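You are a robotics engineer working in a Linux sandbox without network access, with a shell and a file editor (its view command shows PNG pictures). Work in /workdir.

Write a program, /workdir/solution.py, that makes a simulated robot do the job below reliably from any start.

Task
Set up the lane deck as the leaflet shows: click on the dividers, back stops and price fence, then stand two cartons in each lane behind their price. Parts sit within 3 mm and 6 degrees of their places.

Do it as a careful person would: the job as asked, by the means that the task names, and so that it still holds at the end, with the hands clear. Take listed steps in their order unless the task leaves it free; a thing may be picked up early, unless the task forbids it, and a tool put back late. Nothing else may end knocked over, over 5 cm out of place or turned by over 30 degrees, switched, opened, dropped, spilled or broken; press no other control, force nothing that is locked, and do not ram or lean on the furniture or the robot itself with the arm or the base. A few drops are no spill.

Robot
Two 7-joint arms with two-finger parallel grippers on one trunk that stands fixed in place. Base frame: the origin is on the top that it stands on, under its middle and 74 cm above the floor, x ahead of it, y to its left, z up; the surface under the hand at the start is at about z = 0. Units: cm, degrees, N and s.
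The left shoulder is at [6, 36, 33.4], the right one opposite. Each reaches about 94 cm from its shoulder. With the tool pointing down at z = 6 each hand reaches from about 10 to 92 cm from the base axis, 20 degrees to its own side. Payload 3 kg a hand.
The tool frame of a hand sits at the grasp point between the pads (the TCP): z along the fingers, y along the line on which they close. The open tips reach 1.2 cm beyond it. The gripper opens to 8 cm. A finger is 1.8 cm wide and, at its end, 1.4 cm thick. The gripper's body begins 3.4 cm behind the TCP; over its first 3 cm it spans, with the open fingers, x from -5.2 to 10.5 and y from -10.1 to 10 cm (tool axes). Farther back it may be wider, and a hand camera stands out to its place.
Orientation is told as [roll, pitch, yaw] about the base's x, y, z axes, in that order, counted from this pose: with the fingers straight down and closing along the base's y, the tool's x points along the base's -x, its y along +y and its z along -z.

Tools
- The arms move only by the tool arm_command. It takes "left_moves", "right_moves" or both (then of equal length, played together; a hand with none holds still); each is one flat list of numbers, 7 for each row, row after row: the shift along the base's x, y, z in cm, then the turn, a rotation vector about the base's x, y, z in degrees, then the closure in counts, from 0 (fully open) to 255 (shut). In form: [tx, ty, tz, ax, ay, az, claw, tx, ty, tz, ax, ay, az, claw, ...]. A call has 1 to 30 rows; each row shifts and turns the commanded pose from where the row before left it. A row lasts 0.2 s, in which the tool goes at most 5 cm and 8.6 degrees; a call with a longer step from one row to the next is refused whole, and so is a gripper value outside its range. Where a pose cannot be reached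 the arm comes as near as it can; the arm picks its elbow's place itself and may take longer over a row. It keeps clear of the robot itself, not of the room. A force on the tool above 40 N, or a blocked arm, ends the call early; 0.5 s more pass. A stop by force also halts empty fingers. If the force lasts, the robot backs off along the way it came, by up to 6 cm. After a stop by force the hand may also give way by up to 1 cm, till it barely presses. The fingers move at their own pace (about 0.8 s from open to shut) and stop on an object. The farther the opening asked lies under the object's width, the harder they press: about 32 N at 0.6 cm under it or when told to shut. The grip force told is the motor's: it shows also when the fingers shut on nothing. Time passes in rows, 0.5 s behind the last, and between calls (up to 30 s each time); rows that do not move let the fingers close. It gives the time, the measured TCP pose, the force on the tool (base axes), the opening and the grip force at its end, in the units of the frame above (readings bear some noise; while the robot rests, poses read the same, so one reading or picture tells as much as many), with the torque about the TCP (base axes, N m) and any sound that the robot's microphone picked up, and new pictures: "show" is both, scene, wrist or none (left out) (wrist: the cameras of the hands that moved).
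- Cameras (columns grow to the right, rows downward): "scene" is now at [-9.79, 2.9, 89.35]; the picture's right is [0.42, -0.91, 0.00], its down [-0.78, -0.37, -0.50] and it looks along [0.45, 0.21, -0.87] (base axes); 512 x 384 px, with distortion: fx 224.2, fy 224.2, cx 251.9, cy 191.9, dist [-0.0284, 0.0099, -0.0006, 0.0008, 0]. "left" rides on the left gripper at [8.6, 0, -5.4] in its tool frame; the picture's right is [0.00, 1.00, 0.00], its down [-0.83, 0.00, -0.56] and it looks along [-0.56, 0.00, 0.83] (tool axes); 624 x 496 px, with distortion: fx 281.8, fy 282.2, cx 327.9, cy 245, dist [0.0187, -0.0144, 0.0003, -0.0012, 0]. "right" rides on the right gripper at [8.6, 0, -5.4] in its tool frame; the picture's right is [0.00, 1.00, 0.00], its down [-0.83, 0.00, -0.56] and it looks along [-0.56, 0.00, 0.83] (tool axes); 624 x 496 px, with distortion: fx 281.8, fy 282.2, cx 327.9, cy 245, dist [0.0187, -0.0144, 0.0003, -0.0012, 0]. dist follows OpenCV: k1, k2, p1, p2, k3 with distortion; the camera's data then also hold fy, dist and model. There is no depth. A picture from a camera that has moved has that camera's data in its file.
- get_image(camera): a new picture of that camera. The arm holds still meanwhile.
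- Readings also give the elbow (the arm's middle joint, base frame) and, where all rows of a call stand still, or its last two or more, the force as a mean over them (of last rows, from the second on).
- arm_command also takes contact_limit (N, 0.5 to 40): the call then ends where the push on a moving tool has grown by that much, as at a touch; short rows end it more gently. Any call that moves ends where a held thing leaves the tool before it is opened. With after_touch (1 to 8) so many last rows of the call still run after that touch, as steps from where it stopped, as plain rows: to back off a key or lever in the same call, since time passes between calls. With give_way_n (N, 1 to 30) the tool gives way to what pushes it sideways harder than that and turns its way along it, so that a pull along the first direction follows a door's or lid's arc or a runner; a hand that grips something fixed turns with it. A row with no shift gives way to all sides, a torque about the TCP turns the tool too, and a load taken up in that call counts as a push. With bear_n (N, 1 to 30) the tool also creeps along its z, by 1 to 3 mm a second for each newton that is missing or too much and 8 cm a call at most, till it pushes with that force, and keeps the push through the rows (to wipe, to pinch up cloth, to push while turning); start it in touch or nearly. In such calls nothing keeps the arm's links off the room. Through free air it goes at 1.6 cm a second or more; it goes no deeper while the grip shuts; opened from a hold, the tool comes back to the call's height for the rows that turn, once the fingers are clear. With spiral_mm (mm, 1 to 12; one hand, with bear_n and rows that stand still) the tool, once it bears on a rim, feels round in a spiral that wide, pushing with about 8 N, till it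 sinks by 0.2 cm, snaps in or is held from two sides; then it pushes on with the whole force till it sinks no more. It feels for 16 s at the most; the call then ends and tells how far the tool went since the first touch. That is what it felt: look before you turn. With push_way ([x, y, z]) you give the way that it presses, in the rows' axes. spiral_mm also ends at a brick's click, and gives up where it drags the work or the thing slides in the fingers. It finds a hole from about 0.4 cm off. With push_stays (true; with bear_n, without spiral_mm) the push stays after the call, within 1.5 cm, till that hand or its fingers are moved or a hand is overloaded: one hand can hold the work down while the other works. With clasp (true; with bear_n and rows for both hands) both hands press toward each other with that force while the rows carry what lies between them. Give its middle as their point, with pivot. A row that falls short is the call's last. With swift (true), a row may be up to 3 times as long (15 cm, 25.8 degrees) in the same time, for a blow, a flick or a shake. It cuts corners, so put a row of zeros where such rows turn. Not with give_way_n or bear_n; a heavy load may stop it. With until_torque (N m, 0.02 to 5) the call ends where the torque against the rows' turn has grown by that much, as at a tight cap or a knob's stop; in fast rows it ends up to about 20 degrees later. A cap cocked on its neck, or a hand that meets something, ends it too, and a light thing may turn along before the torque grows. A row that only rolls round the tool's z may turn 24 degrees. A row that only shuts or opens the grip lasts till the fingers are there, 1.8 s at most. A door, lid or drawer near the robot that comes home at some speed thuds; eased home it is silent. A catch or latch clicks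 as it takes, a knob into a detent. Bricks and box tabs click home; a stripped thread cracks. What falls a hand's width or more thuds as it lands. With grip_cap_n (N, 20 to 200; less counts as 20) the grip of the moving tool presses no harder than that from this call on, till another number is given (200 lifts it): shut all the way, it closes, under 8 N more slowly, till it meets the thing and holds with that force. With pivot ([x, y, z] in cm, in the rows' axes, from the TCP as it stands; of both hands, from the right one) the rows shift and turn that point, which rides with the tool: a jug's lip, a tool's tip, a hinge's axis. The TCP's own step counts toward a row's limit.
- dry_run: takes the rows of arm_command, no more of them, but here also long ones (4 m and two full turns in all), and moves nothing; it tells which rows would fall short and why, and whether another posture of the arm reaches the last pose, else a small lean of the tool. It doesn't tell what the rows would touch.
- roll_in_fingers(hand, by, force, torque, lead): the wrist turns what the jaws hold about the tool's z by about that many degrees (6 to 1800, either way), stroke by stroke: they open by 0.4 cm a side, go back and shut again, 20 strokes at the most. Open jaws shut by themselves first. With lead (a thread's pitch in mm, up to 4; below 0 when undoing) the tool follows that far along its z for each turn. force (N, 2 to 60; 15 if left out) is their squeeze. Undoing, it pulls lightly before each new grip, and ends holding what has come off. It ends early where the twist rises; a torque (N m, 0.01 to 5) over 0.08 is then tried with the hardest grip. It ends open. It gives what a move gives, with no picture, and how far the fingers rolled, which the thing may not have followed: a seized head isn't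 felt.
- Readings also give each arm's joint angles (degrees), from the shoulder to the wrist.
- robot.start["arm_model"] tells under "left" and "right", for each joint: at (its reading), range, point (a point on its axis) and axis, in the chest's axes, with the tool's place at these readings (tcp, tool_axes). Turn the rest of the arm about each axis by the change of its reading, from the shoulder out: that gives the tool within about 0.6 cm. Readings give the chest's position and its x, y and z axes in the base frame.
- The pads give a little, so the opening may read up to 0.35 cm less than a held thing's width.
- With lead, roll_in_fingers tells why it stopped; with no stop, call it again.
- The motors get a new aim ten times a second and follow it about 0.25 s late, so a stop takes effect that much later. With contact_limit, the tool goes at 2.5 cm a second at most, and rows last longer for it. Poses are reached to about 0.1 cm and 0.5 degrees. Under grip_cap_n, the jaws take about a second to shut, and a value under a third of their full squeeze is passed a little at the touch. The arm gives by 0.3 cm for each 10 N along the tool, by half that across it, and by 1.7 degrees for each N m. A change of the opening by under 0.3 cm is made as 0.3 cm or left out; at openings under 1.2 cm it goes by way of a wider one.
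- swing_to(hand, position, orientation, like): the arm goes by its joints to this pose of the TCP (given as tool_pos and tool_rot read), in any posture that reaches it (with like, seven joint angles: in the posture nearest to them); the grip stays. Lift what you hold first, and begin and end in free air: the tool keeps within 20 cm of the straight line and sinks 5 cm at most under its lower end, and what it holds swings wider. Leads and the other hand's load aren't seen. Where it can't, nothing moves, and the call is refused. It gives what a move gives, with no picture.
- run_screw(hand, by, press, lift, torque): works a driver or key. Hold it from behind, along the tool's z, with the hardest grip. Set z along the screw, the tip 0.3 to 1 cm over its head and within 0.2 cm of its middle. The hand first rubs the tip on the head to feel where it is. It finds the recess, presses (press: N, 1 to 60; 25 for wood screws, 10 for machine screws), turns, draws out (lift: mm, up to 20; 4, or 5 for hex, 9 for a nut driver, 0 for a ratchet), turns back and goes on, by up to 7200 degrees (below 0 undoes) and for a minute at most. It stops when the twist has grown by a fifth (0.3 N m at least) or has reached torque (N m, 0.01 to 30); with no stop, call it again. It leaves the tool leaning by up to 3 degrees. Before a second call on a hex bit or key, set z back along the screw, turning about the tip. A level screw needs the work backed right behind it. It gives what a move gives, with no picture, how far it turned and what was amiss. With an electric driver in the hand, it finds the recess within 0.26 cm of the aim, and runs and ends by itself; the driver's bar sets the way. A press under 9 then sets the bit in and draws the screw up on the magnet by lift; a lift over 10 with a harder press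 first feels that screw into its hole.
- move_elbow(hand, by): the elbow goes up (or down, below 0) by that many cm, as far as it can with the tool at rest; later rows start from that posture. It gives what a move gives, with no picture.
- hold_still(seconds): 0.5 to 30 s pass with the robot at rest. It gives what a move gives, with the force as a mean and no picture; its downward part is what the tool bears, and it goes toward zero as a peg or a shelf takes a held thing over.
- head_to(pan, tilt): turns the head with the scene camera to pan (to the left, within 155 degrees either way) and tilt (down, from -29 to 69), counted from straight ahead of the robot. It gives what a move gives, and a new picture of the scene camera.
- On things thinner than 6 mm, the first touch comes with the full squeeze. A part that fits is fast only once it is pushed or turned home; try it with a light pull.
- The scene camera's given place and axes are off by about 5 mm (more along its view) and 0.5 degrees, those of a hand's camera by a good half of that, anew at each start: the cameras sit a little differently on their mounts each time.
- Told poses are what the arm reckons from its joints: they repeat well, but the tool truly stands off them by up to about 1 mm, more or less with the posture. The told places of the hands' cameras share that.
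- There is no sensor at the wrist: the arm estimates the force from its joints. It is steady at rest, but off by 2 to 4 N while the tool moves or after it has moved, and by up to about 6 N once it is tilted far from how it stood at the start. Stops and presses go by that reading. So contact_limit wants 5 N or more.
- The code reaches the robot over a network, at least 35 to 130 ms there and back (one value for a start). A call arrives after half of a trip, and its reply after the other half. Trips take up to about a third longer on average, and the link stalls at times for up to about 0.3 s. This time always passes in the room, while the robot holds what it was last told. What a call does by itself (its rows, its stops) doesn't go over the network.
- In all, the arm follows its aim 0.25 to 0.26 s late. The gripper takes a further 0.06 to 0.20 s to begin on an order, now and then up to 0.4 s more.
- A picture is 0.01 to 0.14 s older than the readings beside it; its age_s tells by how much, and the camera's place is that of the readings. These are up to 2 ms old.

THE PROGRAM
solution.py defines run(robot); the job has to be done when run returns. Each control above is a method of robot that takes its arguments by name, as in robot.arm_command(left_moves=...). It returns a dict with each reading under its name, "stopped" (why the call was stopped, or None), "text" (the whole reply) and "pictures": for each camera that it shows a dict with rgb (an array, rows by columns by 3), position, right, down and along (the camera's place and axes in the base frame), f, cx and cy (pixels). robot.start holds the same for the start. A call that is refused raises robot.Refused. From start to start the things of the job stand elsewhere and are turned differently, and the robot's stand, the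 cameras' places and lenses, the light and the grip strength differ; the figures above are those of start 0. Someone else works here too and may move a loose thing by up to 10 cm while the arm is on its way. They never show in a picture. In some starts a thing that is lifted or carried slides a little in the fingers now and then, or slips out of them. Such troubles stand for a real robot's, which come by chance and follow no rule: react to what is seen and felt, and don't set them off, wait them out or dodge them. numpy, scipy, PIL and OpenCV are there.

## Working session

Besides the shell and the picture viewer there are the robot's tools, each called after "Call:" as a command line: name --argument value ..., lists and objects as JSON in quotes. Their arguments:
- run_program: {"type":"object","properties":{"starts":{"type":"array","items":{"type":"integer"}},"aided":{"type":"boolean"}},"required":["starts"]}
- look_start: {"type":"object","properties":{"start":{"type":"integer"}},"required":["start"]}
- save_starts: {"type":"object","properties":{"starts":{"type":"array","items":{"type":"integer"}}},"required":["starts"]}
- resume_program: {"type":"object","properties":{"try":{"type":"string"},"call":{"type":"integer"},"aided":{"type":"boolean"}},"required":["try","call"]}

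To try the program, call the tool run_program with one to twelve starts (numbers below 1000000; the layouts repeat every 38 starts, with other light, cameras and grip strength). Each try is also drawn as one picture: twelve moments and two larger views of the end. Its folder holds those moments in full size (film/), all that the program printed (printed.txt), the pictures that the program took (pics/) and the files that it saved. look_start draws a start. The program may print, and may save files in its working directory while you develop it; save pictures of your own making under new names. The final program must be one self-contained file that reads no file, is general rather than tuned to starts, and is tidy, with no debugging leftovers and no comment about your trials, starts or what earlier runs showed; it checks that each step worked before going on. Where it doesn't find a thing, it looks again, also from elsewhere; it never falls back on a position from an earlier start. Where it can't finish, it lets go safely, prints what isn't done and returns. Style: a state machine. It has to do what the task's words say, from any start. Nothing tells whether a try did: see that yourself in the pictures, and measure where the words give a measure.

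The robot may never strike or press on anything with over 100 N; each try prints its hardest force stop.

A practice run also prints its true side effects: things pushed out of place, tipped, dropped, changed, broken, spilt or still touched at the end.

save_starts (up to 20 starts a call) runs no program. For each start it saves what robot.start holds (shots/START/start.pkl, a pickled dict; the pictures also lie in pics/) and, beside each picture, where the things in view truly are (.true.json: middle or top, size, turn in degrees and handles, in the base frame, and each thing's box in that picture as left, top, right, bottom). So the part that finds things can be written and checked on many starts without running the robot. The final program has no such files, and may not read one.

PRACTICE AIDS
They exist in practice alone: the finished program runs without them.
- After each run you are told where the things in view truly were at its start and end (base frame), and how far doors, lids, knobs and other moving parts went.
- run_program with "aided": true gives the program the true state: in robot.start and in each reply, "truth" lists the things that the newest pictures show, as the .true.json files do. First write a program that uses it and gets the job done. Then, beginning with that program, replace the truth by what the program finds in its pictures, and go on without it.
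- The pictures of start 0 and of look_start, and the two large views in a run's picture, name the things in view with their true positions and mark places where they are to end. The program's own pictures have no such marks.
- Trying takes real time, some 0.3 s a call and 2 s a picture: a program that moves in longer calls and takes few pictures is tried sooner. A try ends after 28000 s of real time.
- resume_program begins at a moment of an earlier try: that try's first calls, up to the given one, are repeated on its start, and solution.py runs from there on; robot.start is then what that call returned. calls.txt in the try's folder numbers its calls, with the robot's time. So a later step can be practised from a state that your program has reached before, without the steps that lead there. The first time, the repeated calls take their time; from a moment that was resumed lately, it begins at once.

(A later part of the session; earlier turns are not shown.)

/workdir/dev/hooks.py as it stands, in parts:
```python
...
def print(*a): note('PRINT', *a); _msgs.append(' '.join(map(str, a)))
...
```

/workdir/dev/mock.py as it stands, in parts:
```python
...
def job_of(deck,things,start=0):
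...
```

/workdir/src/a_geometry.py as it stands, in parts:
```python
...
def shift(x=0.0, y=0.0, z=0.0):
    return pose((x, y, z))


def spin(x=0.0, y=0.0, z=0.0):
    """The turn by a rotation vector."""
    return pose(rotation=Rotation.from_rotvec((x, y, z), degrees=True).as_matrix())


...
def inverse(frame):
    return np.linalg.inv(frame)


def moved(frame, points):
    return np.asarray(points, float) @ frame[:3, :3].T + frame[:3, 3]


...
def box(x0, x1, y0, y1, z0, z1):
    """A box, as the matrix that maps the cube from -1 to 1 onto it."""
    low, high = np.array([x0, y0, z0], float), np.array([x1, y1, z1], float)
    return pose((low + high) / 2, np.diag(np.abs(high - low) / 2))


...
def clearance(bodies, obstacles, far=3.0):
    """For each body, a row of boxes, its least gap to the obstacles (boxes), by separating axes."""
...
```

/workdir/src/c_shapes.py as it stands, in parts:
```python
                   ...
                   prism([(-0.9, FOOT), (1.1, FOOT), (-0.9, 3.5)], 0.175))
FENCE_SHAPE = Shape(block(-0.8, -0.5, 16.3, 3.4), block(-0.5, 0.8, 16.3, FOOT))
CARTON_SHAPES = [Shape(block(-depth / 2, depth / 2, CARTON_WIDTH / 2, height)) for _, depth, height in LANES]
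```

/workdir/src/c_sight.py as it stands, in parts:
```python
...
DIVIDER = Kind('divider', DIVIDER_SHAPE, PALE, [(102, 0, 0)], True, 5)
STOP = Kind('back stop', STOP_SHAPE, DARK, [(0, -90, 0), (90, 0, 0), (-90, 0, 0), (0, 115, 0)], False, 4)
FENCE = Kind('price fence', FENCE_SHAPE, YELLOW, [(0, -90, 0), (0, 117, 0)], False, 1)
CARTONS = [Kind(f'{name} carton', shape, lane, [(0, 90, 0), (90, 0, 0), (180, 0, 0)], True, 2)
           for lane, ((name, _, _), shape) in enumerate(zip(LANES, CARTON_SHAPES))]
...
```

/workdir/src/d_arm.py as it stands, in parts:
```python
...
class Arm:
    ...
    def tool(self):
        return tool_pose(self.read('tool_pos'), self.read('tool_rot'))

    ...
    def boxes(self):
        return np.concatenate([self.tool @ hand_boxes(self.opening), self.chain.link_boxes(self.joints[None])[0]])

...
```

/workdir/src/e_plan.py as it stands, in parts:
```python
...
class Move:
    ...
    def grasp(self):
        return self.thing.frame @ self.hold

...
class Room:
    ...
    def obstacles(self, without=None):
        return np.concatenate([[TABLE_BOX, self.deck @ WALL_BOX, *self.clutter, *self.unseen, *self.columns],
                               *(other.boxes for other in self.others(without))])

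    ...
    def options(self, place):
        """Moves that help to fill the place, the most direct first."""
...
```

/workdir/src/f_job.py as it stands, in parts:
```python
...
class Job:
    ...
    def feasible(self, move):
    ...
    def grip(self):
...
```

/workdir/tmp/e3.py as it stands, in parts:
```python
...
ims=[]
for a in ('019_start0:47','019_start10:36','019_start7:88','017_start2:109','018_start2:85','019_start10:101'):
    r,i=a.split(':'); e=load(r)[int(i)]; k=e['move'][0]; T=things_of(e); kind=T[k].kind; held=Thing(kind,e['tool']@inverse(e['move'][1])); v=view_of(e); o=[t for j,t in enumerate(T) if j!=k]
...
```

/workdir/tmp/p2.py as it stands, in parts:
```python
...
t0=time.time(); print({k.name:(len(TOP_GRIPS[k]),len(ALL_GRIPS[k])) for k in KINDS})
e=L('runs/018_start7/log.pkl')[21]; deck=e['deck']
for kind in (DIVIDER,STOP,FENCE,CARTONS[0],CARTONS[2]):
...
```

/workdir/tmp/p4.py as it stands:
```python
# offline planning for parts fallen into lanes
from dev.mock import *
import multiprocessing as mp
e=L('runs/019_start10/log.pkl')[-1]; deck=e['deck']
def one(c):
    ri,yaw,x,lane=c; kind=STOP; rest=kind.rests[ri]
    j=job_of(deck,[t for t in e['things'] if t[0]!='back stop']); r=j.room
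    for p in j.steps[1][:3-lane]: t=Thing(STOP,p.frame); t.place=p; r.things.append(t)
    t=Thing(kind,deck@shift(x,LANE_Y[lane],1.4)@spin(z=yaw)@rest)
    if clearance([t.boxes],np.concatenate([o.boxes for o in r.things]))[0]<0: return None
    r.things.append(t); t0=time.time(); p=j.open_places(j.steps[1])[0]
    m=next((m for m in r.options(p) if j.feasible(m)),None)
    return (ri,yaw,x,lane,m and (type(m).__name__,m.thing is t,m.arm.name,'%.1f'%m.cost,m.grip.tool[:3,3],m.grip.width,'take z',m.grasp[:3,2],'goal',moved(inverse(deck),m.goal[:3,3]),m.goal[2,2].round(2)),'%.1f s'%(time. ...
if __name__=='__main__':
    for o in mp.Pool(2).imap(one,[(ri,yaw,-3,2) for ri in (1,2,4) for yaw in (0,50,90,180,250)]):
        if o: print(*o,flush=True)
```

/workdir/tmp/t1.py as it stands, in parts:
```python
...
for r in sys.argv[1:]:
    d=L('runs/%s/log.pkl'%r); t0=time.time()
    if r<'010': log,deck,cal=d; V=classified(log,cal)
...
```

```bash
cd /workdir && python3 - <<'E'
from dev.sub import *
sub(C,"FENCE_SHAPE =","STOP_SHAPE.boxes[2] = shift(0.1, 0, 2.175) @ spin(y=-37) @ box(-0.5, 0, -0.175, 0.175, -1.66, 1.66)\nFENCE_SHAPE =")
E
sed -i 's/for ri in (1,2,4) for yaw in (0,50,90,180,250)/for ri in (4,) for yaw in (0,10,170,180,90)/' tmp/p4.py; OMP_NUM_THREADS=1 timeout 570 python3 -m tmp.p4
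cat > tmp/p5.py <<'E'
# offline planning for parts fallen on the table
from dev.mock import *
import multiprocessing as mp
E=[L('runs/%s/log.pkl'%r)[21] for r in ('018_start7','018_start2','018_start12','018_start6')]
def one(seed):
    g=np.random.default_rng(seed); e=E[seed%4]; deck=e['deck']
    j=job_of(deck,e['things']); r=j.room
    kind=[DIVIDER,STOP,FENCE,CARTONS[g.integers(4)],CARTONS[g.integers(4)],DIVIDER][seed//4%6]; step=[DIVIDER,STOP,FENCE].index(kind) if kind not in CARTONS else 3
    for s in j.steps[:step]:
        for p in s:
            t=next(t for t in r.things if t.kind is p.kind and not t.place); t.frame,t.place=p.frame,p
    same=[t for t in r.things if t.kind is kind]; t=same[g.integers(len(same))]; home=t.middle
    for o in same:
        if o is not t: r.things.remove(o)
    for _ in range(200):
        ri=g.integers(1,len(kind.rests)); rest=kind.rests[ri]
        t.frame=shift(*home[:2]+g.normal(size=2)*(4 if kind is not FENCE else 2))@spin(z=g.uniform(0,360) if kind is not FENCE else g.normal()*8)@rest
        if clearance([t.boxes],r.obstacles(t)[1:])[0]>0: break
    else: return None
    t0=time.time(); p=next(p for p in j.steps[step] if p.kind is kind)
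    m=next((m for m in r.options(p) if j.feasible(m)),None)
    return (seed,kind.name[:6],ri,moved(inverse(deck),t.middle)[:2],m and (type(m).__name__,m.thing is t,m.arm.name,'%.1f'%m.cost,m.grip.tool[:3,3].round(1).tolist(),round(m.grip.width,2),'take z %.2f'%m.grasp[2,2],'up %.1f'%m.goal[2,2]),'%.1f s'%(time.time()-t0))
if __name__=='__main__':
    for o in mp.Pool(2).imap(one,range(int(sys.argv[1]),int(sys.argv[2]))):
        if o: print(*o,flush=True)
E
OMP_NUM_THREADS=1 timeout 500 python3 -m tmp.p5 0 48
```

```text
4 0 -3 2 ('Push', True, 'right', '0.7', array([-4.  ,  0.  ,  4.68]), 0.0, 'take z', array([-0.,  0., -1.]), 'goal', array([-11.54,  -3.85,   2.95]), np.float64(-0.42)) 4.0 s
4 10 -3 2 ('Push', True, 'right', '0.8', array([-4.07, -0.63,  4.82]), 0.0, 'take z', array([-0.,  0., -1.]), 'goal', array([-13.  ,  -4.29,   2.95]), np.float64(-0.42)) 4.1 s
4 170 -3 2 ('Push', True, 'right', '1.3', array([-0.44, -0.89, -2.95]), 0.0, 'take z', array([-0., -0., -1.]), 'goal', array([-8.  , -4.29,  2.95]), np.float64(-0.42)) 3.9 s
4 180 -3 2 ('Push', True, 'right', '1.1', array([-0.5 , -0.  , -2.84]), 0.0, 'take z', array([ 0., -0., -1.]), 'goal', array([-10.96,  -3.85,   2.95]), np.float64(-0.42)) 3.9 s
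0 divide 1 [-1.28 35.62] ('Handover', True, 'right', '12.8', [5.2, 1.5, 0.4], 0.85, 'take z -0.98', 'up 0.7') 3.4 s
1 divide 1 [ 2.23 23.57] ('Handover', True, 'right', '12.9', [5.2, 1.5, 0.4], 0.85, 'take z -0.98', 'up 0.7') 3.4 s
2 divide 1 [-13.4   32.52] ('Move', False, 'right', '2.8', [0.0, 0.0, 6.1], 5.5, 'take z -1.00', 'up 1.0') 1.7 s
3 divide 1 [-9.96 34.76] ('Move', False, 'left', '3.0', [-1.1, 0.0, 5.0], 0.4, 'take z -0.97', 'up 1.0') 1.4 s
4 back s 3 [22.75 35.3 ] ('Move', True, 'left', '1.3', [-1.1, -1.4, 5.2], 0.4, 'take z -1.00', 'up 0.0') 2.6 s
5 back s 4 [21.48 26.51] ('Handover', True, 'right', '12.0', [-1.4, 0.0, 0.6], 4.2, 'take z -0.82', 'up 0.5') 3.3 s
6 back s 2 [ 4.58 39.36] ('Move', True, 'left', '1.9', [-1.1, 1.4, 5.2], 0.4, 'take z -0.87', 'up 1.0') 0.9 s
7 back s 4 [-1.22 35.6 ] ('Handover', True, 'left', '11.2', [-1.4, 0.0, 0.6], 4.2, 'take z -0.82', 'up 0.5') 7.7 s
8 price  1 [14.43 -3.9 ] ('Handover', True, 'right', '8.2', [1.2, -1.6, 0.4], 0.85, 'take z -0.97', 'up 0.9') 4.7 s
9 price  1 [10.69  5.52] ('Handover', True, 'left', '6.7', [1.2, 6.0, 0.4], 0.85, 'take z -0.97', 'up 0.9') 4.7 s
10 price  1 [16.31 -2.07] ('Push', True, 'right', '3.6', [0.8, -1.4, -2.3], 8.0, 'take z -0.99', 'up 0.0') 2.9 s
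11 price  2 [14.87  0.35] ('Push', True, 'right', '8.1', [-2.9, 0.2, 4.7], 8.0, 'take z -1.00', 'up -0.5') 2.0 s
12 flush  3 [ 21.65 -21.58] ('Handover', True, 'right', '8.4', [0.0, -1.7, 0.9], 3.6, 'take z -0.97', 'up 0.1') 2.4 s
13 moth b 3 [  5.75 -21.1 ] ('Handover', True, 'left', '8.1', [0.0, 0.0, 0.9], 5.5, 'take z -1.00', 'up 0.0') 3.1 s
14 rose s 1 [ 10.11 -35.34] ('Handover', True, 'left', '8.8', [-1.4, 0.0, 0.9], 5.5, 'take z -0.97', 'up 0.8') 0.8 s
15 moth b 3 [ -7.75 -41.91] ('Handover', True, 'right', '9.5', [0.0, 0.0, 0.9], 5.5, 'take z -0.71', 'up 0.4') 2.8 s
16 flush  2 [ 22.84 -20.36] ('Move', False, 'right', '2.4', [0.0, 0.0, 7.2], 5.5, 'take z -1.00', 'up 1.0') 2.4 s
17 moth b 1 [ -1.52 -37.27] ('Move', False, 'right', '2.0', [0.0, 0.0, 7.2], 5.5, 'take z -0.97', 'up 1.0') 2.6 s
18 air fr 3 [-14.6  -29.23] ('Handover', True, 'right', '6.9', [0.0, 0.0, 0.9], 3.2, 'take z -0.87', 'up 0.3') 3.4 s
19 air fr 3 [-15.41 -21.1 ] ('Handover', True, 'right', '7.3', [0.0, 0.0, 0.9], 3.2, 'take z -0.87', 'up 0.3') 3.3 s
20 divide 1 [-0.71 43.92] ('Handover', True, 'left', '12.1', [-5.2, 1.5, 0.4], 0.85, 'take z -0.98', 'up 0.9') 2.3 s
21 divide 1 [-11.96  39.81] ('Move', False, 'left', '3.0', [0.0, 0.0, 6.1], 5.5, 'take z -1.00', 'up 1.0') 1.6 s
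22 divide 1 [-7.71 27.94] ('Move', False, 'right', '2.8', [0.0, 0.0, 6.1], 5.5, 'take z -1.00', 'up 1.0') 1.7 s
23 divide 1 [-9.41 34.1 ] ('Move', False, 'left', '3.0', [-1.1, 0.0, 5.0], 0.4, 'take z -0.97', 'up 1.0') 1.3 s
24 divide 1 [-15.04  24.63] ('Move', False, 'left', '3.0', [0.0, 0.0, 6.1], 5.5, 'take z -1.00', 'up 1.0') 1.6 s
25 divide 1 [-1.6  25.04] ('Handover', True, 'right', '11.9', [5.2, 1.5, 0.4], 0.85, 'take z -0.98', 'up 0.7') 4.4 s
26 divide 1 [-0.31 41.92] ('Handover', True, 'left', '11.4', [-5.2, 1.5, 0.4], 0.85, 'take z -0.98', 'up 0.8') 2.2 s
27 divide 1 [-11.94  42.16] ('Move', False, 'right', '3.3', [0.0, 0.0, 6.1], 5.5, 'take z -1.00', 'up 1.0') 2.1 s
28 back s 4 [22.85 35.02] ('Handover', True, 'left', '8.6', [-0.7, 0.0, 0.6], 4.2, 'take z -1.00', 'up 0.3') 3.9 s
29 back s 3 [ 7.36 35.66] ('Move', True, 'right', '1.4', [-1.1, -1.4, 4.6], 0.4, 'take z -1.00', 'up 0.0') 86.7 s
30 back s 2 [ 1.72 40.45] ('Move', True, 'left', '1.9', [-1.1, 1.4, 5.2], 0.4, 'take z -0.87', 'up 1.0') 0.9 s
31 back s 3 [13.77 22.53] ('Move', True, 'left', '1.8', [-1.1, -1.4, 5.2], 0.4, 'take z -0.87', 'up 1.0') 0.9 s
32 price  2 [17.11 -1.91] ('Push', True, 'left', '6.7', [-3.0, -1.1, 4.7], 8.0, 'take z -0.98', 'up -0.5') 3.0 s
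33 price  1 [12.77  4.74] ('Handover', True, 'right', '8.2', [1.2, -1.6, 0.4], 0.85, 'take z -0.97', 'up 0.9') 4.1 s
34 price  2 [17.46 -2.49] None 0.5 s
35 price  2 [14.73  2.84] ('Handover', True, 'left', '12.1', [-1.0, 10.0, 1.2], 3.75, 'take z -1.00', 'up 0.5') 2.9 s
36 air fr 2 [ -5.42 -28.26] ('Handover', True, 'left', '11.9', [0.0, 1.7, 0.9], 3.2, 'take z -1.00', 'up 1.0') 1.2 s
37 rose s 3 [ -1.92 -41.1 ] ('Handover', True, 'right', '9.0', [-1.4, 0.0, 0.9], 5.5, 'take z -0.71', 'up 0.3') 3.0 s
38 rose s 1 [ 13.97 -22.53] ('Handover', True, 'right', '6.3', [-1.4, 0.0, 0.9], 5.5, 'take z -1.00', 'up 0.8') 4.3 s
39 moth b 2 [  2.69 -29.9 ] ('Handover', True, 'left', '8.4', [0.0, 1.7, 0.9], 3.0, 'take z -1.00', 'up 0.8') 3.7 s
40 flush  3 [ 11.78 -34.38] ('Handover', True, 'right', '8.7', [0.0, 0.0, 0.9], 5.5, 'take z -1.00', 'up 0.0') 2.0 s
41 moth b 3 [  2.85 -21.91] ('Handover', True, 'right', '7.7', [0.0, 0.0, 0.9], 3.0, 'take z -0.97', 'up 0.1') 3.1 s
42 moth b 2 [  0.07 -24.76] ('Handover', True, 'left', '10.9', [0.0, 1.7, 0.9], 3.0, 'take z -0.97', 'up 0.8') 2.2 s
43 flush  1 [ 18.92 -37.52] ('Handover', True, 'right', '7.6', [-1.8, 0.0, 0.9], 5.5, 'take z -0.97', 'up 0.9') 5.0 s
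44 divide 1 [ 0.19 34.97] ('Handover', True, 'right', '14.6', [-2.0, 1.5, 0.4], 0.85, 'take z -0.98', 'up 0.7') 4.6 s
45 divide 1 [ 0.98 29.09] ('Handover', True, 'right', '14.0', [-2.0, 1.5, 0.4], 0.85, 'take z -0.98', 'up 0.7') 2.4 s
46 divide 1 [ 1.66 25.25] ('Handover', True, 'left', '12.3', [5.2, 1.5, 0.4], 0.85, 'take z -0.98', 'up 0.7') 2.2 s
47 divide 1 [-8.53 22.7 ] ('Handover', True, 'right', '15.5', [5.2, 1.5, 0.4], 0.85, 'take z -0.98', 'up 0.7') 0.8 s
```

```bash
cd /workdir && sh build.sh && wc -l solution.py src/*.py && cat build.sh && cat src/f_job.py
```

```text
2098 solution.py
  2098 solution.py
    94 src/a_geometry.py
   175 src/b_deck.py
    79 src/c_shapes.py
   529 src/c_sight.py
   278 src/d_arm.py
   408 src/e_plan.py
   470 src/f_job.py
  4131 total
cd /workdir; cat src/a_geometry.py src/b_deck.py src/c_shapes.py src/c_sight.py src/d_arm.py src/e_plan.py src/f_job.py > solution.py
if [ "$1" != final ]; then cat dev/hooks.py >> solution.py; fi
python3 -m py_compile solution.py && wc -l solution.py


# ---------------------------------------------------------------------------------------- the job

CARRYING_PACE = 2.4
MOST_SETBACKS, MOST_MOVES = 20, 80
WHOLE_TABLE = (-26, -52), (36, 48)


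class Job:
    """The state machine: each state is a method that returns the next state, or None at the end."""

    def __init__(self, robot):
        self.robot, self.readings = robot, dict(robot.start)
        self.arms = [Arm(robot, name, self.readings) for name in ('left', 'right')]
        self.arms[0].partner, self.arms[1].partner = self.arms[::-1]
        self.room = self.move = None
        self.steps, self.views = [], []
        self.lost_at, self.inspected = None, []
        self.setbacks = self.moves_begun = self.dead_ends = 0

    def run(self):
        state = self.clear_view
        while state:
            try:
                state = state()
            except self.robot.Refused as refusal:
                state = self.setback(f'a call was refused: {refusal}', self.recover if self.setbacks < MOST_SETBACKS + 5 else None)
        self.finish()

    # ---- helpers

    def open_places(self, step):
        return [place for place in step if not any(thing.place is place for thing in self.room.things)]

    def way_to(self, arm, goal, opening, then=()):
        """A way for the empty hand to the goal, from which the arm can go on along more poses, or None."""
        body = hand_boxes(max(opening, arm.opening))
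        for margin in (2.9, 1.0):
            path = self.room.route(arm, arm.tool, goal, body, self.room.obstacles(), margin, arm.joints)
            if path and arm.can_follow(path + list(then)):
                return path
        return None

    def travel(self, arm, goal, opening=FULL_OPENING):
        """Takes the empty hand to the goal."""
        path = self.way_to(arm, goal, opening)
        if path:
            arm.set_opening(opening)
        arrived = bool(path) and arm.follow(path)
        if arrived:
            arm.raise_elbow()
        return arrived

    def untwist(self, arm):
        if np.abs(arm.drift).max() > 65 and self.travel(arm, arm.ready):
            arm.untwist()

    def park(self, arm):
        if not arm.parked:
            self.untwist(arm)
            if self.travel(arm, arm.rest):
                arm.untwist()

    def make_ready(self, arm):
        self.park(arm.partner)
        self.untwist(arm)

    def look(self, arm, x, y, distance, pitch=20, yaw=0):
        """A view of a spot given in the deck's frame, or None."""
        self.make_ready(arm)
        for tool in self.room.sights(arm, moved(self.room.deck, (x, y, 1)), distance, pitch, yaw):
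            if self.travel(arm, tool):
                return arm.picture(self.room.deck)
        return None

    def nearer_arm(self, x, y):
        spot = moved(self.room.deck, (x, y, 0))
        return min(self.arms, key=lambda arm: np.linalg.norm(spot - arm.chain.shoulder) + 25 * arm.parked)

    def update(self, views, low, high):
        """Brings the things between low and high up to date with the views, and looks there for those missing."""
        room = self.room
        for thing in list(room.things):
            near, others = best_views(thing, views), room.others(thing)
            score, shown = agreement(thing, near, others)
            spot = moved(inverse(room.deck), thing.middle)[:2]
            if shown < 0.7 or (spot < low).any() or (spot > high).any():
                continue
            if thing.place and (stands_at(thing, thing.place.frame, near, others) if thing.kind in CARTONS else score > 0.2):
                continue
            seen, score = relocate(thing, near, others)
            if thing.place and thing.kind not in CARTONS and seen.is_at(thing.place.frame, 0.35, 5):
                continue
            if thing.place:
                self.setback(f'the {thing.place.name} is off its place', None)
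            thing.frame, thing.place = seen.frame, None
            if score < 0.55:
                room.things.remove(thing)
        if self.missing():
            volume = Volume(views, room.deck, low, high, room.others())
            for kind, count in self.missing().items():
                likely = [place.frame for step in self.steps for place in self.open_places(step) if place.kind is kind]
                room.things += Search(kind, volume, views, room.others()).find(count, likely)
        for place in self.open_places(self.current_step() or []):
            for thing in room.things:
                if thing.kind is place.kind and thing.kind in CARTONS and not thing.place and thing.is_at(place.frame, 0.25, 4):
                    thing.place = place

    def current_step(self):
        return next((step for step in self.steps if self.open_places(step)), None)

    def missing(self):
        counts = {kind: kind.count - sum(thing.kind is kind for thing in self.room.things) for kind in KINDS}
        return {kind: count for kind, count in counts.items() if count}

    def setback(self, text, state):
        print(text)
        self.setbacks += 1
        return state

    # ---- states: finding things

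    def clear_view(self):
        for arm in self.arms:
            high = raised(arm.tool, max(0, 40 - arm.tool[2, 3]))
            arm.follow(line(arm.tool, high) + arm.chain.sweep(high, arm.rest, arm.joints, arm.chain.solve([arm.rest])[0][0]))
            arm.untwist()
        return self.locate_deck

    def locate_deck(self):
        pan, tilt = self.robot.start['head pan, tilt']
        for turn, dip in ((0, 0), (15, -8), (-15, -8), (35, 0), (-35, 0)):
            deck = find_deck(View(self.robot.head_to(pan=pan + turn, tilt=tilt + dip)['pictures']['scene']))
            if deck is not None:
                self.room = Room(self.arms, deck)
                return self.calibrate_cameras
        return self.setback('the deck was not found', None)

    def calibrate_cameras(self):
        """Looks at the studs from several sides with each hand, and on the way at that hand's side of the table."""
        studs, self.views = [], []
        for arm in self.arms[::-1]:
            arm.mount, arm.table = np.eye(4), None
            close = [self.look(arm, -1, y, distance + 3 * self.setbacks, pitch, yaw)
                     for y, distance, pitch, yaw in ((0, 34, 25, 0), (6, 27, 15, -60), (-6, 27, 15, 60), (0, 25, 5, 0))]
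            studs.insert(0, list(filter(None, close)))
            self.views.insert(0, studs[0] + self.survey(arm))
        result = calibrate(studs, self.room.deck)
        if result is None:
            return self.setback('the studs were not made out', self.locate_deck if self.setbacks < 2 else None)
        self.room.deck, mounts = result
        self.steps = leaflet_steps(self.room.deck)
        for arm, mount, views in zip(self.arms, mounts, self.views):
            for view in views:
                view.frame = view.told @ mount
            arm.mount, arm.table = mount, table_colour(views, self.room.deck)
            for view in views:
                classify(view, arm.table, self.room.deck)
        self.views = sum(self.views, [])
        return self.take_stock

    def survey(self, arm):
        spots = [(10, 0, 10), (14, 18, 10), (14, 40, 15), (-5, 46, 30), (-8, 30, 35), (-5, 16, 30)]
        return list(filter(None, [self.look(arm, x, y * arm.side, 38, pitch) for x, y, pitch in spots]))

    def take_stock(self):
        room = self.room
        leaflet = find_leaflet(self.views, room.deck)
        room.fixtures.append(Thing(LEAFLET, leaflet) if leaflet is not None else Thing(LEAFLET, room.deck @ shift(20)))
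        self.update(self.views, *WHOLE_TABLE)
        room.clutter, self.views = find_clutter(self.views, room.deck, room.others()), []
        return self.search_table if self.missing() else self.choose

    def search_near(self):
        """Looks from all sides at the spot at which a part was lost."""
        x, y, _ = moved(inverse(self.room.deck), self.lost_at)
        arm = self.nearer_arm(x, y)
        views = list(filter(None, [self.look(arm, min(x, 20), y, distance, pitch, yaw * arm.side) for distance, pitch, yaw in
                                   ((34, 30, 0), (28, -5, 90), (28, -5, 10), (28, -5, -70), (28, -5, -150))]))
        self.update(views, np.maximum((x - 20, y - 20), WHOLE_TABLE[0]), np.minimum((x + 20, y + 20), WHOLE_TABLE[1]))
        self.room.unseen = []
        return self.search_table if self.missing() else self.choose

    def search_table(self):
        self.update([view for arm in self.arms for view in self.survey(arm)], *WHOLE_TABLE)
        for kind, count in self.missing().items():
            self.setback(f'{count} {kind.name} not found', None)
        return self.choose

    def lose(self, text, thing):
        self.lost_at = thing.middle
        self.room.things.remove(thing)
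        self.room.unseen = [shift(*thing.middle[:2]) @ box(-12, 12, -12, 12, 0, 10)]
        return self.setback(f'{thing.kind.name}: {text}', self.search_near)

    def inspect(self):
        """Looks at the deck to see that all that was put there sits at its place."""
        arm = self.nearer_arm(0, 0)
        views = list(filter(None, [self.look(arm, -2, y, 30, pitch) for y, pitch in ((9, 25), (0, 5), (-9, 25))]))
        self.update(views, (-25, -32), (22, 32))
        self.inspected = [thing for thing in self.room.things if thing.place]
        return self.search_table if self.missing() else self.choose

    # ---- states: moving a part

    def choose(self):
        """Picks the next move; what has been set is inspected before each new step and at the end."""
        self.move, step = None, self.current_step()
        unchecked = any(thing.place and thing not in self.inspected for thing in self.room.things)
        if self.setbacks >= MOST_SETBACKS or self.moves_begun >= MOST_MOVES:
            return None
        if step is None or unchecked and step == self.open_places(step):
            return self.inspect if unchecked else None
        places = self.open_places(step)
        self.move = next((move for place in places for move in self.room.options(place) if self.feasible(move)), None)
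        if self.move is None:
            self.dead_ends += 1
            return self.setback(f'no way to set the {places[0].name}', self.search_table if self.dead_ends < 3 else None)
        self.moves_begun += 1
        return self.approach

    def feasible(self, move):
        arm, room = move.arm, self.room
        onward = [move.end] if isinstance(move, Push) else \
            room.route(arm, move.grasp, room.hover(move), move.body, room.obstacles(move.thing), 1.0)
        if not onward:
            return False
        self.make_ready(arm)
        ending = onward[-1] if isinstance(move, Push) else move.goal @ move.hold
        return bool(self.way_to(arm, move.grip.backed(move.grasp), move.grip.before, [move.grasp] * 3 + onward + [ending] * 3))

    def approach(self):
        """Looks at the part from close by, and brings the fingers beside it."""
        move, room = self.move, self.room
        arm, thing = move.arm, move.thing
        views = []
        if thing.kind is FENCE:
            views = list(filter(None, [self.look(arm, *moved(inverse(room.deck), thing.middle)[:2], 26, 15)]))
        if not self.travel(arm, move.grip.backed(move.grasp), move.grip.before):
            return self.failed_grasp('the hand did not get there')
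        views.append(arm.picture(room.deck))
        seen, score = relocate(thing, views, room.others(thing))
        if score < 0.45 or not seen.is_at(thing.frame, 0.8, 8):
            return self.lose('it is not where it was seen', thing)
        thing.frame = seen.frame
        for other in room.things:
            if not other.place and np.linalg.norm(other.middle - thing.middle) < 18:
                score, shown = agreement(other, views[-1:], room.others(other))
                if score < 0 and shown > 0.6:
                    return self.lose('it is not where it was seen', other)
        if not self.close_in(move):
            return self.failed_grasp('the fingers met something')
        return self.push if isinstance(move, Push) else self.grip

    @staticmethod
    def close_in(move):
        """Takes the fingers the last of the way to the part; if they meet something, they go back."""
        arm = move.arm
        arrived = arm.go(move.grip.backed(move.grasp, 3), 1.0, contact_limit=8) and arm.go(move.grasp, 0.5, contact_limit=8)
        if not arrived and apart(arm.tool, move.grasp)[0] > 0.3:
            arm.go(move.grip.backed(arm.aim), 1.5)
            return False
        return True

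    def failed_grasp(self, text):
        self.room.failed_grasps.append((self.move.arm, self.move.grasp))
        return self.lose(text, self.move.thing)

    def push(self):
        move = self.move
        move.arm.go(move.end, 0.5, contact_limit=8)
        move.arm.go(line(move.arm.aim, move.grasp, 0.5)[0])
        move.arm.go(raised(move.arm.aim, APPROACH), 1.5)
        self.room.failed_grasps.append((move.arm, move.grasp))
        move.thing.frame = move.goal
        return self.lose('it had to be pushed into the open', move.thing)

    def grip(self):
        move = self.move
        move.arm.move_fingers(0)
        if self.holds(move):
            move.thing.place, move.tool_at_lift = None, move.arm.tool
            move.hold = inverse(move.thing.frame) @ move.arm.tool
            return self.carry
        self.let_go(move)
        return self.failed_grasp('the grip missed it')

    @staticmethod
    def holds(move):
        return abs(move.arm.opening - move.grip.width + 0.05) < 0.2 + 0.03 * move.grip.width

    @staticmethod
    def let_go(move):
        move.arm.move_fingers(move.grip.after)
        move.arm.go(move.grip.backed(move.arm.aim), 1.5)

    def dropped(self):
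        move = self.move
        back = move.thing.frame[:3, 3] - move.held[:3, 3]
        move.thing.frame = shift(*unit(back) * min(5, np.linalg.norm(back))) @ move.held
        self.let_go(move)
        return self.lose('it slipped from the fingers', move.thing)

    def way_on(self, move):
        """The way for the loaded hand to just over the move's goal, or None."""
        arm, room = move.arm, self.room
        return room.route(arm, arm.tool, room.hover(move), move.body, room.obstacles(move.thing), 1.0, arm.joints, CARRYING_PACE)

    def carry(self):
        move, arm = self.move, self.move.arm
        path = self.way_on(move)
        arrived = path is not None and arm.follow(path)
        if not self.holds(move):
            return self.dropped
        if not arrived:
            arm.go(raised(arm.aim, 3), 1.0, contact_limit=8)
            return self.setback(f'{move.thing.kind.name}: its way is barred', self.reroute)
        arm.raise_elbow()
        return self.aim

    def aim(self):
        """Sees in one picture how the part sits in the fingers and where its place is."""
        move, room = self.move, self.room
        arm, others = move.arm, room.others(move.thing)
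        view = arm.picture(room.deck)
        seen = in_hand(Thing(move.thing.kind, move.held), [view], others, arm.tool, move.tool_at_lift)
        move.hold = inverse(seen.frame) @ arm.tool if seen else move.hold
        move.target = move.goal @ move.hold
        if isinstance(move, Handover):
            self.views = [view]
            return self.take_over
        if move.place and seen:
            fixed = [other for other in others if other.kind is DECK or other.place and other.kind not in CARTONS]
            move.target = deck_offset(view, fixed, [seen, *(other for other in others if other not in fixed)]) @ move.target
        if apart(arm.tool, move.target)[1] > 3 and not room.fits(move):
            return self.setback(f'{move.thing.kind.name}: it has swung in the fingers', self.reroute)
        return self.click if move.place and move.thing.kind not in CARTONS else self.stand

    def take_over(self):
        """The other hand grips the part by its top; then the first one lets go and leaves."""
        given = self.move
        given.arm.waiting = True
        taken = self.reach_for(given)
        if taken and self.close_in(taken):
            taken.arm.move_fingers(0)
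            self.let_go(given if self.holds(taken) else taken)
        self.move = taken if taken and given.arm.claw < 255 else given
        self.move.arm.waiting, self.move.arm.partner.waiting = True, False
        self.park(self.move.arm.partner)
        self.move.arm.waiting = False
        if not self.holds(self.move):
            return self.dropped
        if self.move is given:
            self.room.failed_grasps += [(taken.arm, taken.grasp)] if taken else []
            return self.setback(f'{given.thing.kind.name}: the other hand did not get it', self.reroute)
        taken.hold, taken.tool_at_lift = inverse(given.thing.frame) @ taken.arm.tool, taken.arm.tool
        return self.reroute

    def reach_for(self, given):
        """Brings the free hand before the part in the other one; gives its move, or None."""
        room, giver, arm, thing = self.room, given.arm, given.arm.partner, given.thing
        for _ in range(3):
            thing.frame = expected = given.held
            move = next((move for move in room.receptions(given)
                         if self.way_to(arm, move.grip.backed(move.grasp), move.grip.before, [move.grasp] * 3)), None)
            if move is None or not self.travel(arm, move.grip.backed(move.grasp), move.grip.before):
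                break
            views, others = self.views + [arm.picture(room.deck)], room.others(thing) + [giver.hand_as_thing()]
            thing.frame = (in_hand(thing, views, others, giver.tool, given.tool_at_lift) or thing).frame
            given.hold = inverse(thing.frame) @ giver.tool
            if thing.is_at(expected, 0.6, 6):
                return move
        return None

    def click(self):
        move, arm = self.move, self.move.arm

        def height():
            return arm.tool[2, 3] - move.target[2, 3]

        arm.last_sound = None
        if arm.go(raised(move.target, STUD_HEIGHT + 0.3), 0.5, contact_limit=8):
            arm.send(line(arm.aim, raised(move.target, 0.3), 0.2))
        if arm.last_sound != 'snap' and height() < 0.48:
            arm.press()
        elif arm.last_sound != 'snap' and height() < 1.8:
            arm.feel_round()
        if arm.last_sound != 'snap' and height() < 0.6 and self.holds(move):
            self.press_anew(move)
        if arm.last_sound == 'snap':
            return self.release
        if not self.holds(move):
            return self.dropped
        arm.go(self.room.hover(move), 0.5)
        move.tries += 1
        return self.setback(f'the {move.place.name} did not click', self.aim if move.tries < 2 else self.reroute)

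    def press_anew(self, move):
        """Lets the part settle on its studs, and presses it with a new grip."""
        arm = move.arm
        arm.move_fingers(move.grip.after)
        move.hold = move.grip.tool
        arm.go(raised(move.goal @ move.hold, 0.3), 0.3, contact_limit=8)
        arm.move_fingers(0)
        if self.holds(move) and arm.last_sound != 'snap':
            arm.press()

    def stand(self):
        """Lowers the part till it touches; if it lands on an edge in its lane, it is tried a little beside."""
        move, arm = self.move, self.move.arm
        height = arm.tool[2, 3] - move.target[2, 3]
        for ahead in (0, 0.15, -0.15) if move.place else (0,):
            target = shift(*ahead * self.room.deck[:3, 0]) @ move.target
            if arm.go(raised(target, height), 0.5, contact_limit=7) and arm.go(raised(target, 1.2), 0.5, contact_limit=7):
                arm.go(raised(target, min(0, (move.goal @ move.grip.tool - target)[2, 3]) - 0.08), 0.3, contact_limit=7)
            if not self.holds(move):
                return self.dropped
            if arm.tool[2, 3] - target[2, 3] < (0.6 if move.place else 2.0):
                return self.release
            arm.go(raised(target, height), 1.0)
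        return self.setback(f'the {move.thing.kind.name} met something', self.reroute)

    def reroute(self):
        """Finds another end for the move of the part in the hand."""
        move = self.move
        if not self.holds(move):
            return self.dropped
        move.thing.frame = move.held
        for other in self.room.onward(move) if move.tries < 5 else ():
            path = self.way_on(other)
            if path and move.arm.can_follow(path + [other.goal @ other.hold] * 3):
                other.tries, other.tool_at_lift = move.tries + 1, move.tool_at_lift
                self.move = other
                return self.carry
        return self.put_down

    def put_down(self):
        """Lowers the part in the hand onto whatever is below it."""
        move = self.move
        move.thing.frame = move.held
        move.arm.go(raised(move.arm.tool, -move.thing.lowest), 0.5, contact_limit=7)
        self.let_go(move)
        return self.lose('it was put down where it hung', move.thing)

    def release(self):
        move = self.move
        move.thing.frame, move.thing.place = move.goal, move.place
        self.inspected = [thing for thing in self.inspected if thing is not move.thing]
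        self.let_go(move)
        return self.choose if move.thing.upright else self.lose('it was laid down', move.thing)

    def recover(self):
        """Starts afresh after a refused call, with the hands empty."""
        for arm in self.arms:
            arm.aim, arm.waiting = arm.tool, False
        if self.move and self.move.thing in self.room.things and self.holds(self.move):
            return self.put_down
        return self.search_table if self.steps else self.locate_deck

    def finish(self):
        if self.room:
            for arm in self.arms:
                self.park(arm)
        left = [place.name for step in self.steps for place in self.open_places(step)]
        print('not done: ' + ', '.join(left) if left else 'the lane deck is set up' if self.steps else 'nothing is done')


def run(robot):
    Job(robot).run()
```

Call:
run_program --starts '[7,5,10,0]' --aided true

```text
start 7: the program ran to its end; ended at 858 s after 520 calls; force stops 0; side effects: none; picture: runs/022_start7/film.png
truly, at the start (base frame, cm): rose soap carton middle [44.7, -31.1, 4.3], turned -98.0 degrees; rose soap carton middle [41.0, -44.1, 4.3], turned -83.0 degrees; air freshener carton middle [16.3, -24.1, 3.9], turned -129.0 degrees; air freshener carton middle [29.1, -31.3, 3.9], turned -55.0 degrees; flush block carton middle [52.1, -28.4, 3.5], turned -108.0 degrees; flush block carton middle [48.1, -39.1, 3.5], turned -105.0 degrees; moth ball carton middle [36.3, -27.4, 3.7], turned -88.0 degrees; moth ball carton middle [33.7, -41.1, 3.7], turned -109.0 degrees; lane divider middle [27.1, 38.8, 2.0], turned -71.0 degrees; lane divider middle [29.5, 31.3, 2.0], turned -95.0 degrees; lane divider middle [32.3, 26.5, 2.0], turned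 -94.0 degrees; lane divider middle [23.0, 21.4, 2.0], turned -91.0 degrees; lane divider middle [29.4, 17.2, 2.0], turned -91.0 degrees; back stop middle [41.4, 34.1, 2.8], turned -64.0 degrees; back stop middle [40.0, 20.2, 2.8], turned -86.0 degrees; back stop middle [57.2, 33.2, 2.8], turned -86.0 degrees
truly, at the end (base frame, cm): rose soap carton middle [31.3, 7.6, 5.7], turned -89.0 degrees; rose soap carton middle [28.1, 7.5, 5.7], turned -90.0 degrees; air freshener carton middle [28.4, -0.2, 5.3], turned 91.0 degrees; air freshener carton middle [32.0, -0.1, 5.3], turned -90.0 degrees; flush block carton middle [32.5, -7.8, 4.9], turned -90.0 degrees; flush block carton middle [28.5, -7.8, 4.9], turned -90.0 degrees; moth ball carton middle [31.6, -15.5, 5.1], turned -90.0 degrees; moth ball carton middle [28.3, -15.4, 5.1], turned 90.0 degrees; lane divider middle [33.4, 11.4, 3.4], turned -90.0 degrees; lane divider middle [33.4, -4.0, 3.4], turned -90.0 degrees; lane divider middle [33.4, -11.7, 3.4], turned -90.0 degrees; lane divider middle [33.4, 3.7, 3.4], turned -90.0 degrees; lane divider middle [33.4, -19.4, 3.4], turned -90.0 degrees; back stop middle [35.1, -0.1, 4.2], turned -90.0 degrees; back stop middle [34.7, -15.5, 4.2], turned -90.0 degrees; back stop middle [35.9, -7.9, 4.2], turned -90.0 degrees
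divider: it slipped from the fingers | price fence: it had to be pushed into the open | the lane deck is set up cpu 106

start 5: the program ran to its end; ended at 792 s after 470 calls; force stops 0; side effects: none; picture: runs/022_start5/film.png
truly, at the start (base frame, cm): rose soap carton middle [42.5, -2.0, 4.3], turned -82.0 degrees; rose soap carton middle [44.0, -14.5, 4.3], turned -73.0 degrees; air freshener carton middle [19.3, 7.9, 3.9], turned -95.0 degrees; air freshener carton middle [21.1, -14.0, 3.9], turned -111.0 degrees; flush block carton middle [49.1, 4.6, 3.5], turned -56.0 degrees; flush block carton middle [54.1, -8.3, 3.5], turned -101.0 degrees; moth ball carton middle [32.4, -6.1, 3.7], turned -80.0 degrees; moth ball carton middle [35.5, -15.6, 3.7], turned -95.0 degrees; lane divider middle [22.6, 64.9, 2.0], turned -83.0 degrees; lane divider middle [29.8, 58.7, 2.0], turned -91.0 degrees; lane divider middle [32.0, 55.0, 2.0], turned -93.0 degrees; lane divider middle [32.0, 47.9, 2.0], turned -87.0 degrees; lane divider middle [26.5, 43.2, 2.0], turned -93.0 degrees; back stop middle [42.2, 60.6, 2.8], turned -97.0 degrees; back stop middle [45.6, 45.6, 2.8], turned -97.0 degrees; back stop middle [47.8, 58.6, 2.8], turned -123.0 degrees
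truly, at the end (base frame, cm): rose soap carton middle [31.2, 32.6, 5.7], turned -90.0 degrees; rose soap carton middle [28.2, 32.6, 5.7], turned -90.0 degrees; air freshener carton middle [31.9, 24.8, 5.3], turned -90.0 degrees; air freshener carton middle [28.4, 24.8, 5.3], turned -90.0 degrees; flush block carton middle [32.6, 17.2, 4.9], turned -90.0 degrees; flush block carton middle [28.7, 17.2, 4.9], turned -90.0 degrees; moth ball carton middle [31.6, 9.4, 5.1], turned -90.0 degrees; moth ball carton middle [28.3, 9.4, 5.1], turned -91.0 degrees; lane divider middle [33.4, 13.3, 3.4], turned -90.0 degrees; lane divider middle [33.4, 28.7, 3.4], turned -90.0 degrees; lane divider middle [33.4, 21.0, 3.4], turned -90.0 degrees; lane divider middle [33.4, 5.6, 3.4], turned -90.0 degrees; lane divider middle [33.4, 36.4, 3.4], turned -90.0 degrees; back stop middle [35.1, 24.9, 4.2], turned -89.0 degrees; back stop middle [34.7, 9.5, 4.2], turned -90.0 degrees; back stop middle [34.3, 32.6, 4.2], turned -90.0 degrees
the lane deck is set up cpu 89

start 10: the program ran to its end; ended at 686 s after 437 calls; force stops 0; side effects: none; picture: runs/022_start10/film.png
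truly, at the start (base frame, cm): rose soap carton middle [43.0, -20.0, 4.3], turned -85.0 degrees; rose soap carton middle [34.5, -32.9, 4.3], turned -120.0 degrees; air freshener carton middle [16.7, -10.5, 3.9], turned -120.0 degrees; air freshener carton middle [29.9, -21.2, 3.9], turned -120.0 degrees; flush block carton middle [46.0, -8.1, 3.5], turned -107.0 degrees; flush block carton middle [61.1, -25.8, 3.5], turned -51.0 degrees; moth ball carton middle [36.5, -18.8, 3.7], turned -103.0 degrees; moth ball carton middle [20.3, -26.1, 3.7], turned 82.0 degrees; lane divider middle [34.6, 46.8, 2.0], turned -90.0 degrees; lane divider middle [29.3, 41.8, 2.0], turned -97.0 degrees; lane divider middle [30.8, 37.2, 2.0], turned -92.0 degrees; lane divider middle [34.2, 32.2, 2.0], turned -100.0 degrees; lane divider middle [31.5, 27.1, 2.0], turned -89.0 degrees; back stop middle [44.3, 43.3, 2.8], turned -110.0 degrees; back stop middle [44.7, 36.1, 2.8], turned -114.0 degrees; back stop middle [57.9, 38.0, 2.8], turned -70.0 degrees
truly, at the end (base frame, cm): rose soap carton middle [31.4, 17.5, 5.7], turned -90.0 degrees; rose soap carton middle [28.3, 17.6, 5.7], turned -90.0 degrees; air freshener carton middle [31.8, 9.9, 5.3], turned -90.0 degrees; air freshener carton middle [28.3, 9.9, 5.3], turned -90.0 degrees; flush block carton middle [32.5, 2.1, 4.9], turned -90.0 degrees; flush block carton middle [28.7, 2.2, 4.9], turned -90.0 degrees; moth ball carton middle [31.6, -5.6, 5.1], turned -90.0 degrees; moth ball carton middle [28.3, -5.5, 5.1], turned 90.0 degrees; lane divider middle [33.4, 6.0, 3.4], turned -90.0 degrees; lane divider middle [33.4, 21.4, 3.4], turned -90.0 degrees; lane divider middle [33.4, 13.7, 3.4], turned -90.0 degrees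; lane divider middle [33.4, -1.7, 3.4], turned -90.0 degrees; lane divider middle [33.4, -9.4, 3.4], turned -90.0 degrees; back stop middle [35.9, 2.2, 4.2], turned -90.0 degrees; back stop middle [34.7, -5.5, 4.2], turned -90.0 degrees; back stop middle [35.1, 9.9, 4.2], turned -90.0 degrees
the lane deck is set up cpu 82

start 0: the program ran to its end; ended at 1031 s after 591 calls; force stops 0; side effects: none; picture: runs/022_start0/film.png
truly, at the start (base frame, cm): rose soap carton middle [41.0, -5.6, 4.3], turned -78.0 degrees; rose soap carton middle [31.3, -19.8, 4.3], turned -89.0 degrees; air freshener carton middle [28.4, -6.6, 3.9], turned -98.0 degrees; air freshener carton middle [21.5, -3.4, 3.9], turned -84.0 degrees; flush block carton middle [50.9, -6.1, 3.5], turned -66.0 degrees; flush block carton middle [58.2, -13.3, 3.5], turned -104.0 degrees; moth ball carton middle [35.6, -3.6, 3.7], turned -92.0 degrees; moth ball carton middle [35.3, -11.4, 3.7], turned -81.0 degrees; lane divider middle [21.9, 63.4, 2.0], turned -77.0 degrees; lane divider middle [26.0, 57.8, 2.0], turned -81.0 degrees; lane divider middle [28.5, 52.0, 2.0], turned -83.0 degrees; lane divider middle [30.7, 47.2, 2.0], turned -93.0 degrees; lane divider middle [25.3, 42.6, 2.0], turned -85.0 degrees; back stop middle [37.3, 57.6, 2.8], turned -73.0 degrees; back stop middle [43.5, 48.4, 1.3], turned 141.0 degrees; back stop middle [59.2, 56.8, 2.8], turned -73.0 degrees
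truly, at the end (base frame, cm): rose soap carton middle [31.2, 32.6, 5.7], turned -90.0 degrees; rose soap carton middle [28.2, 32.6, 5.7], turned -90.0 degrees; air freshener carton middle [28.5, 24.9, 5.3], turned -90.0 degrees; air freshener carton middle [31.8, 24.8, 5.3], turned -91.0 degrees; flush block carton middle [32.4, 17.1, 4.9], turned -90.0 degrees; flush block carton middle [28.7, 17.2, 4.9], turned -90.0 degrees; moth ball carton middle [28.3, 9.4, 5.1], turned -90.0 degrees; moth ball carton middle [31.6, 9.4, 5.1], turned -90.0 degrees; lane divider middle [33.4, 5.6, 3.4], turned -90.0 degrees; lane divider middle [33.4, 13.3, 3.4], turned -90.0 degrees; lane divider middle [33.4, 21.0, 3.4], turned -90.0 degrees; lane divider middle [33.4, 28.7, 3.4], turned -89.0 degrees; lane divider middle [33.4, 36.4, 3.4], turned -89.0 degrees; back stop middle [34.7, 9.5, 4.2], turned -89.0 degrees; back stop middle [34.3, 32.6, 4.2], turned -89.0 degrees; back stop middle [35.9, 17.2, 4.2], turned -89.0 degrees
back stop: its way is barred | air freshener carton: it slipped from the fingers | flush block carton: it slipped from the fingers | the lane deck is set up cpu 123
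```

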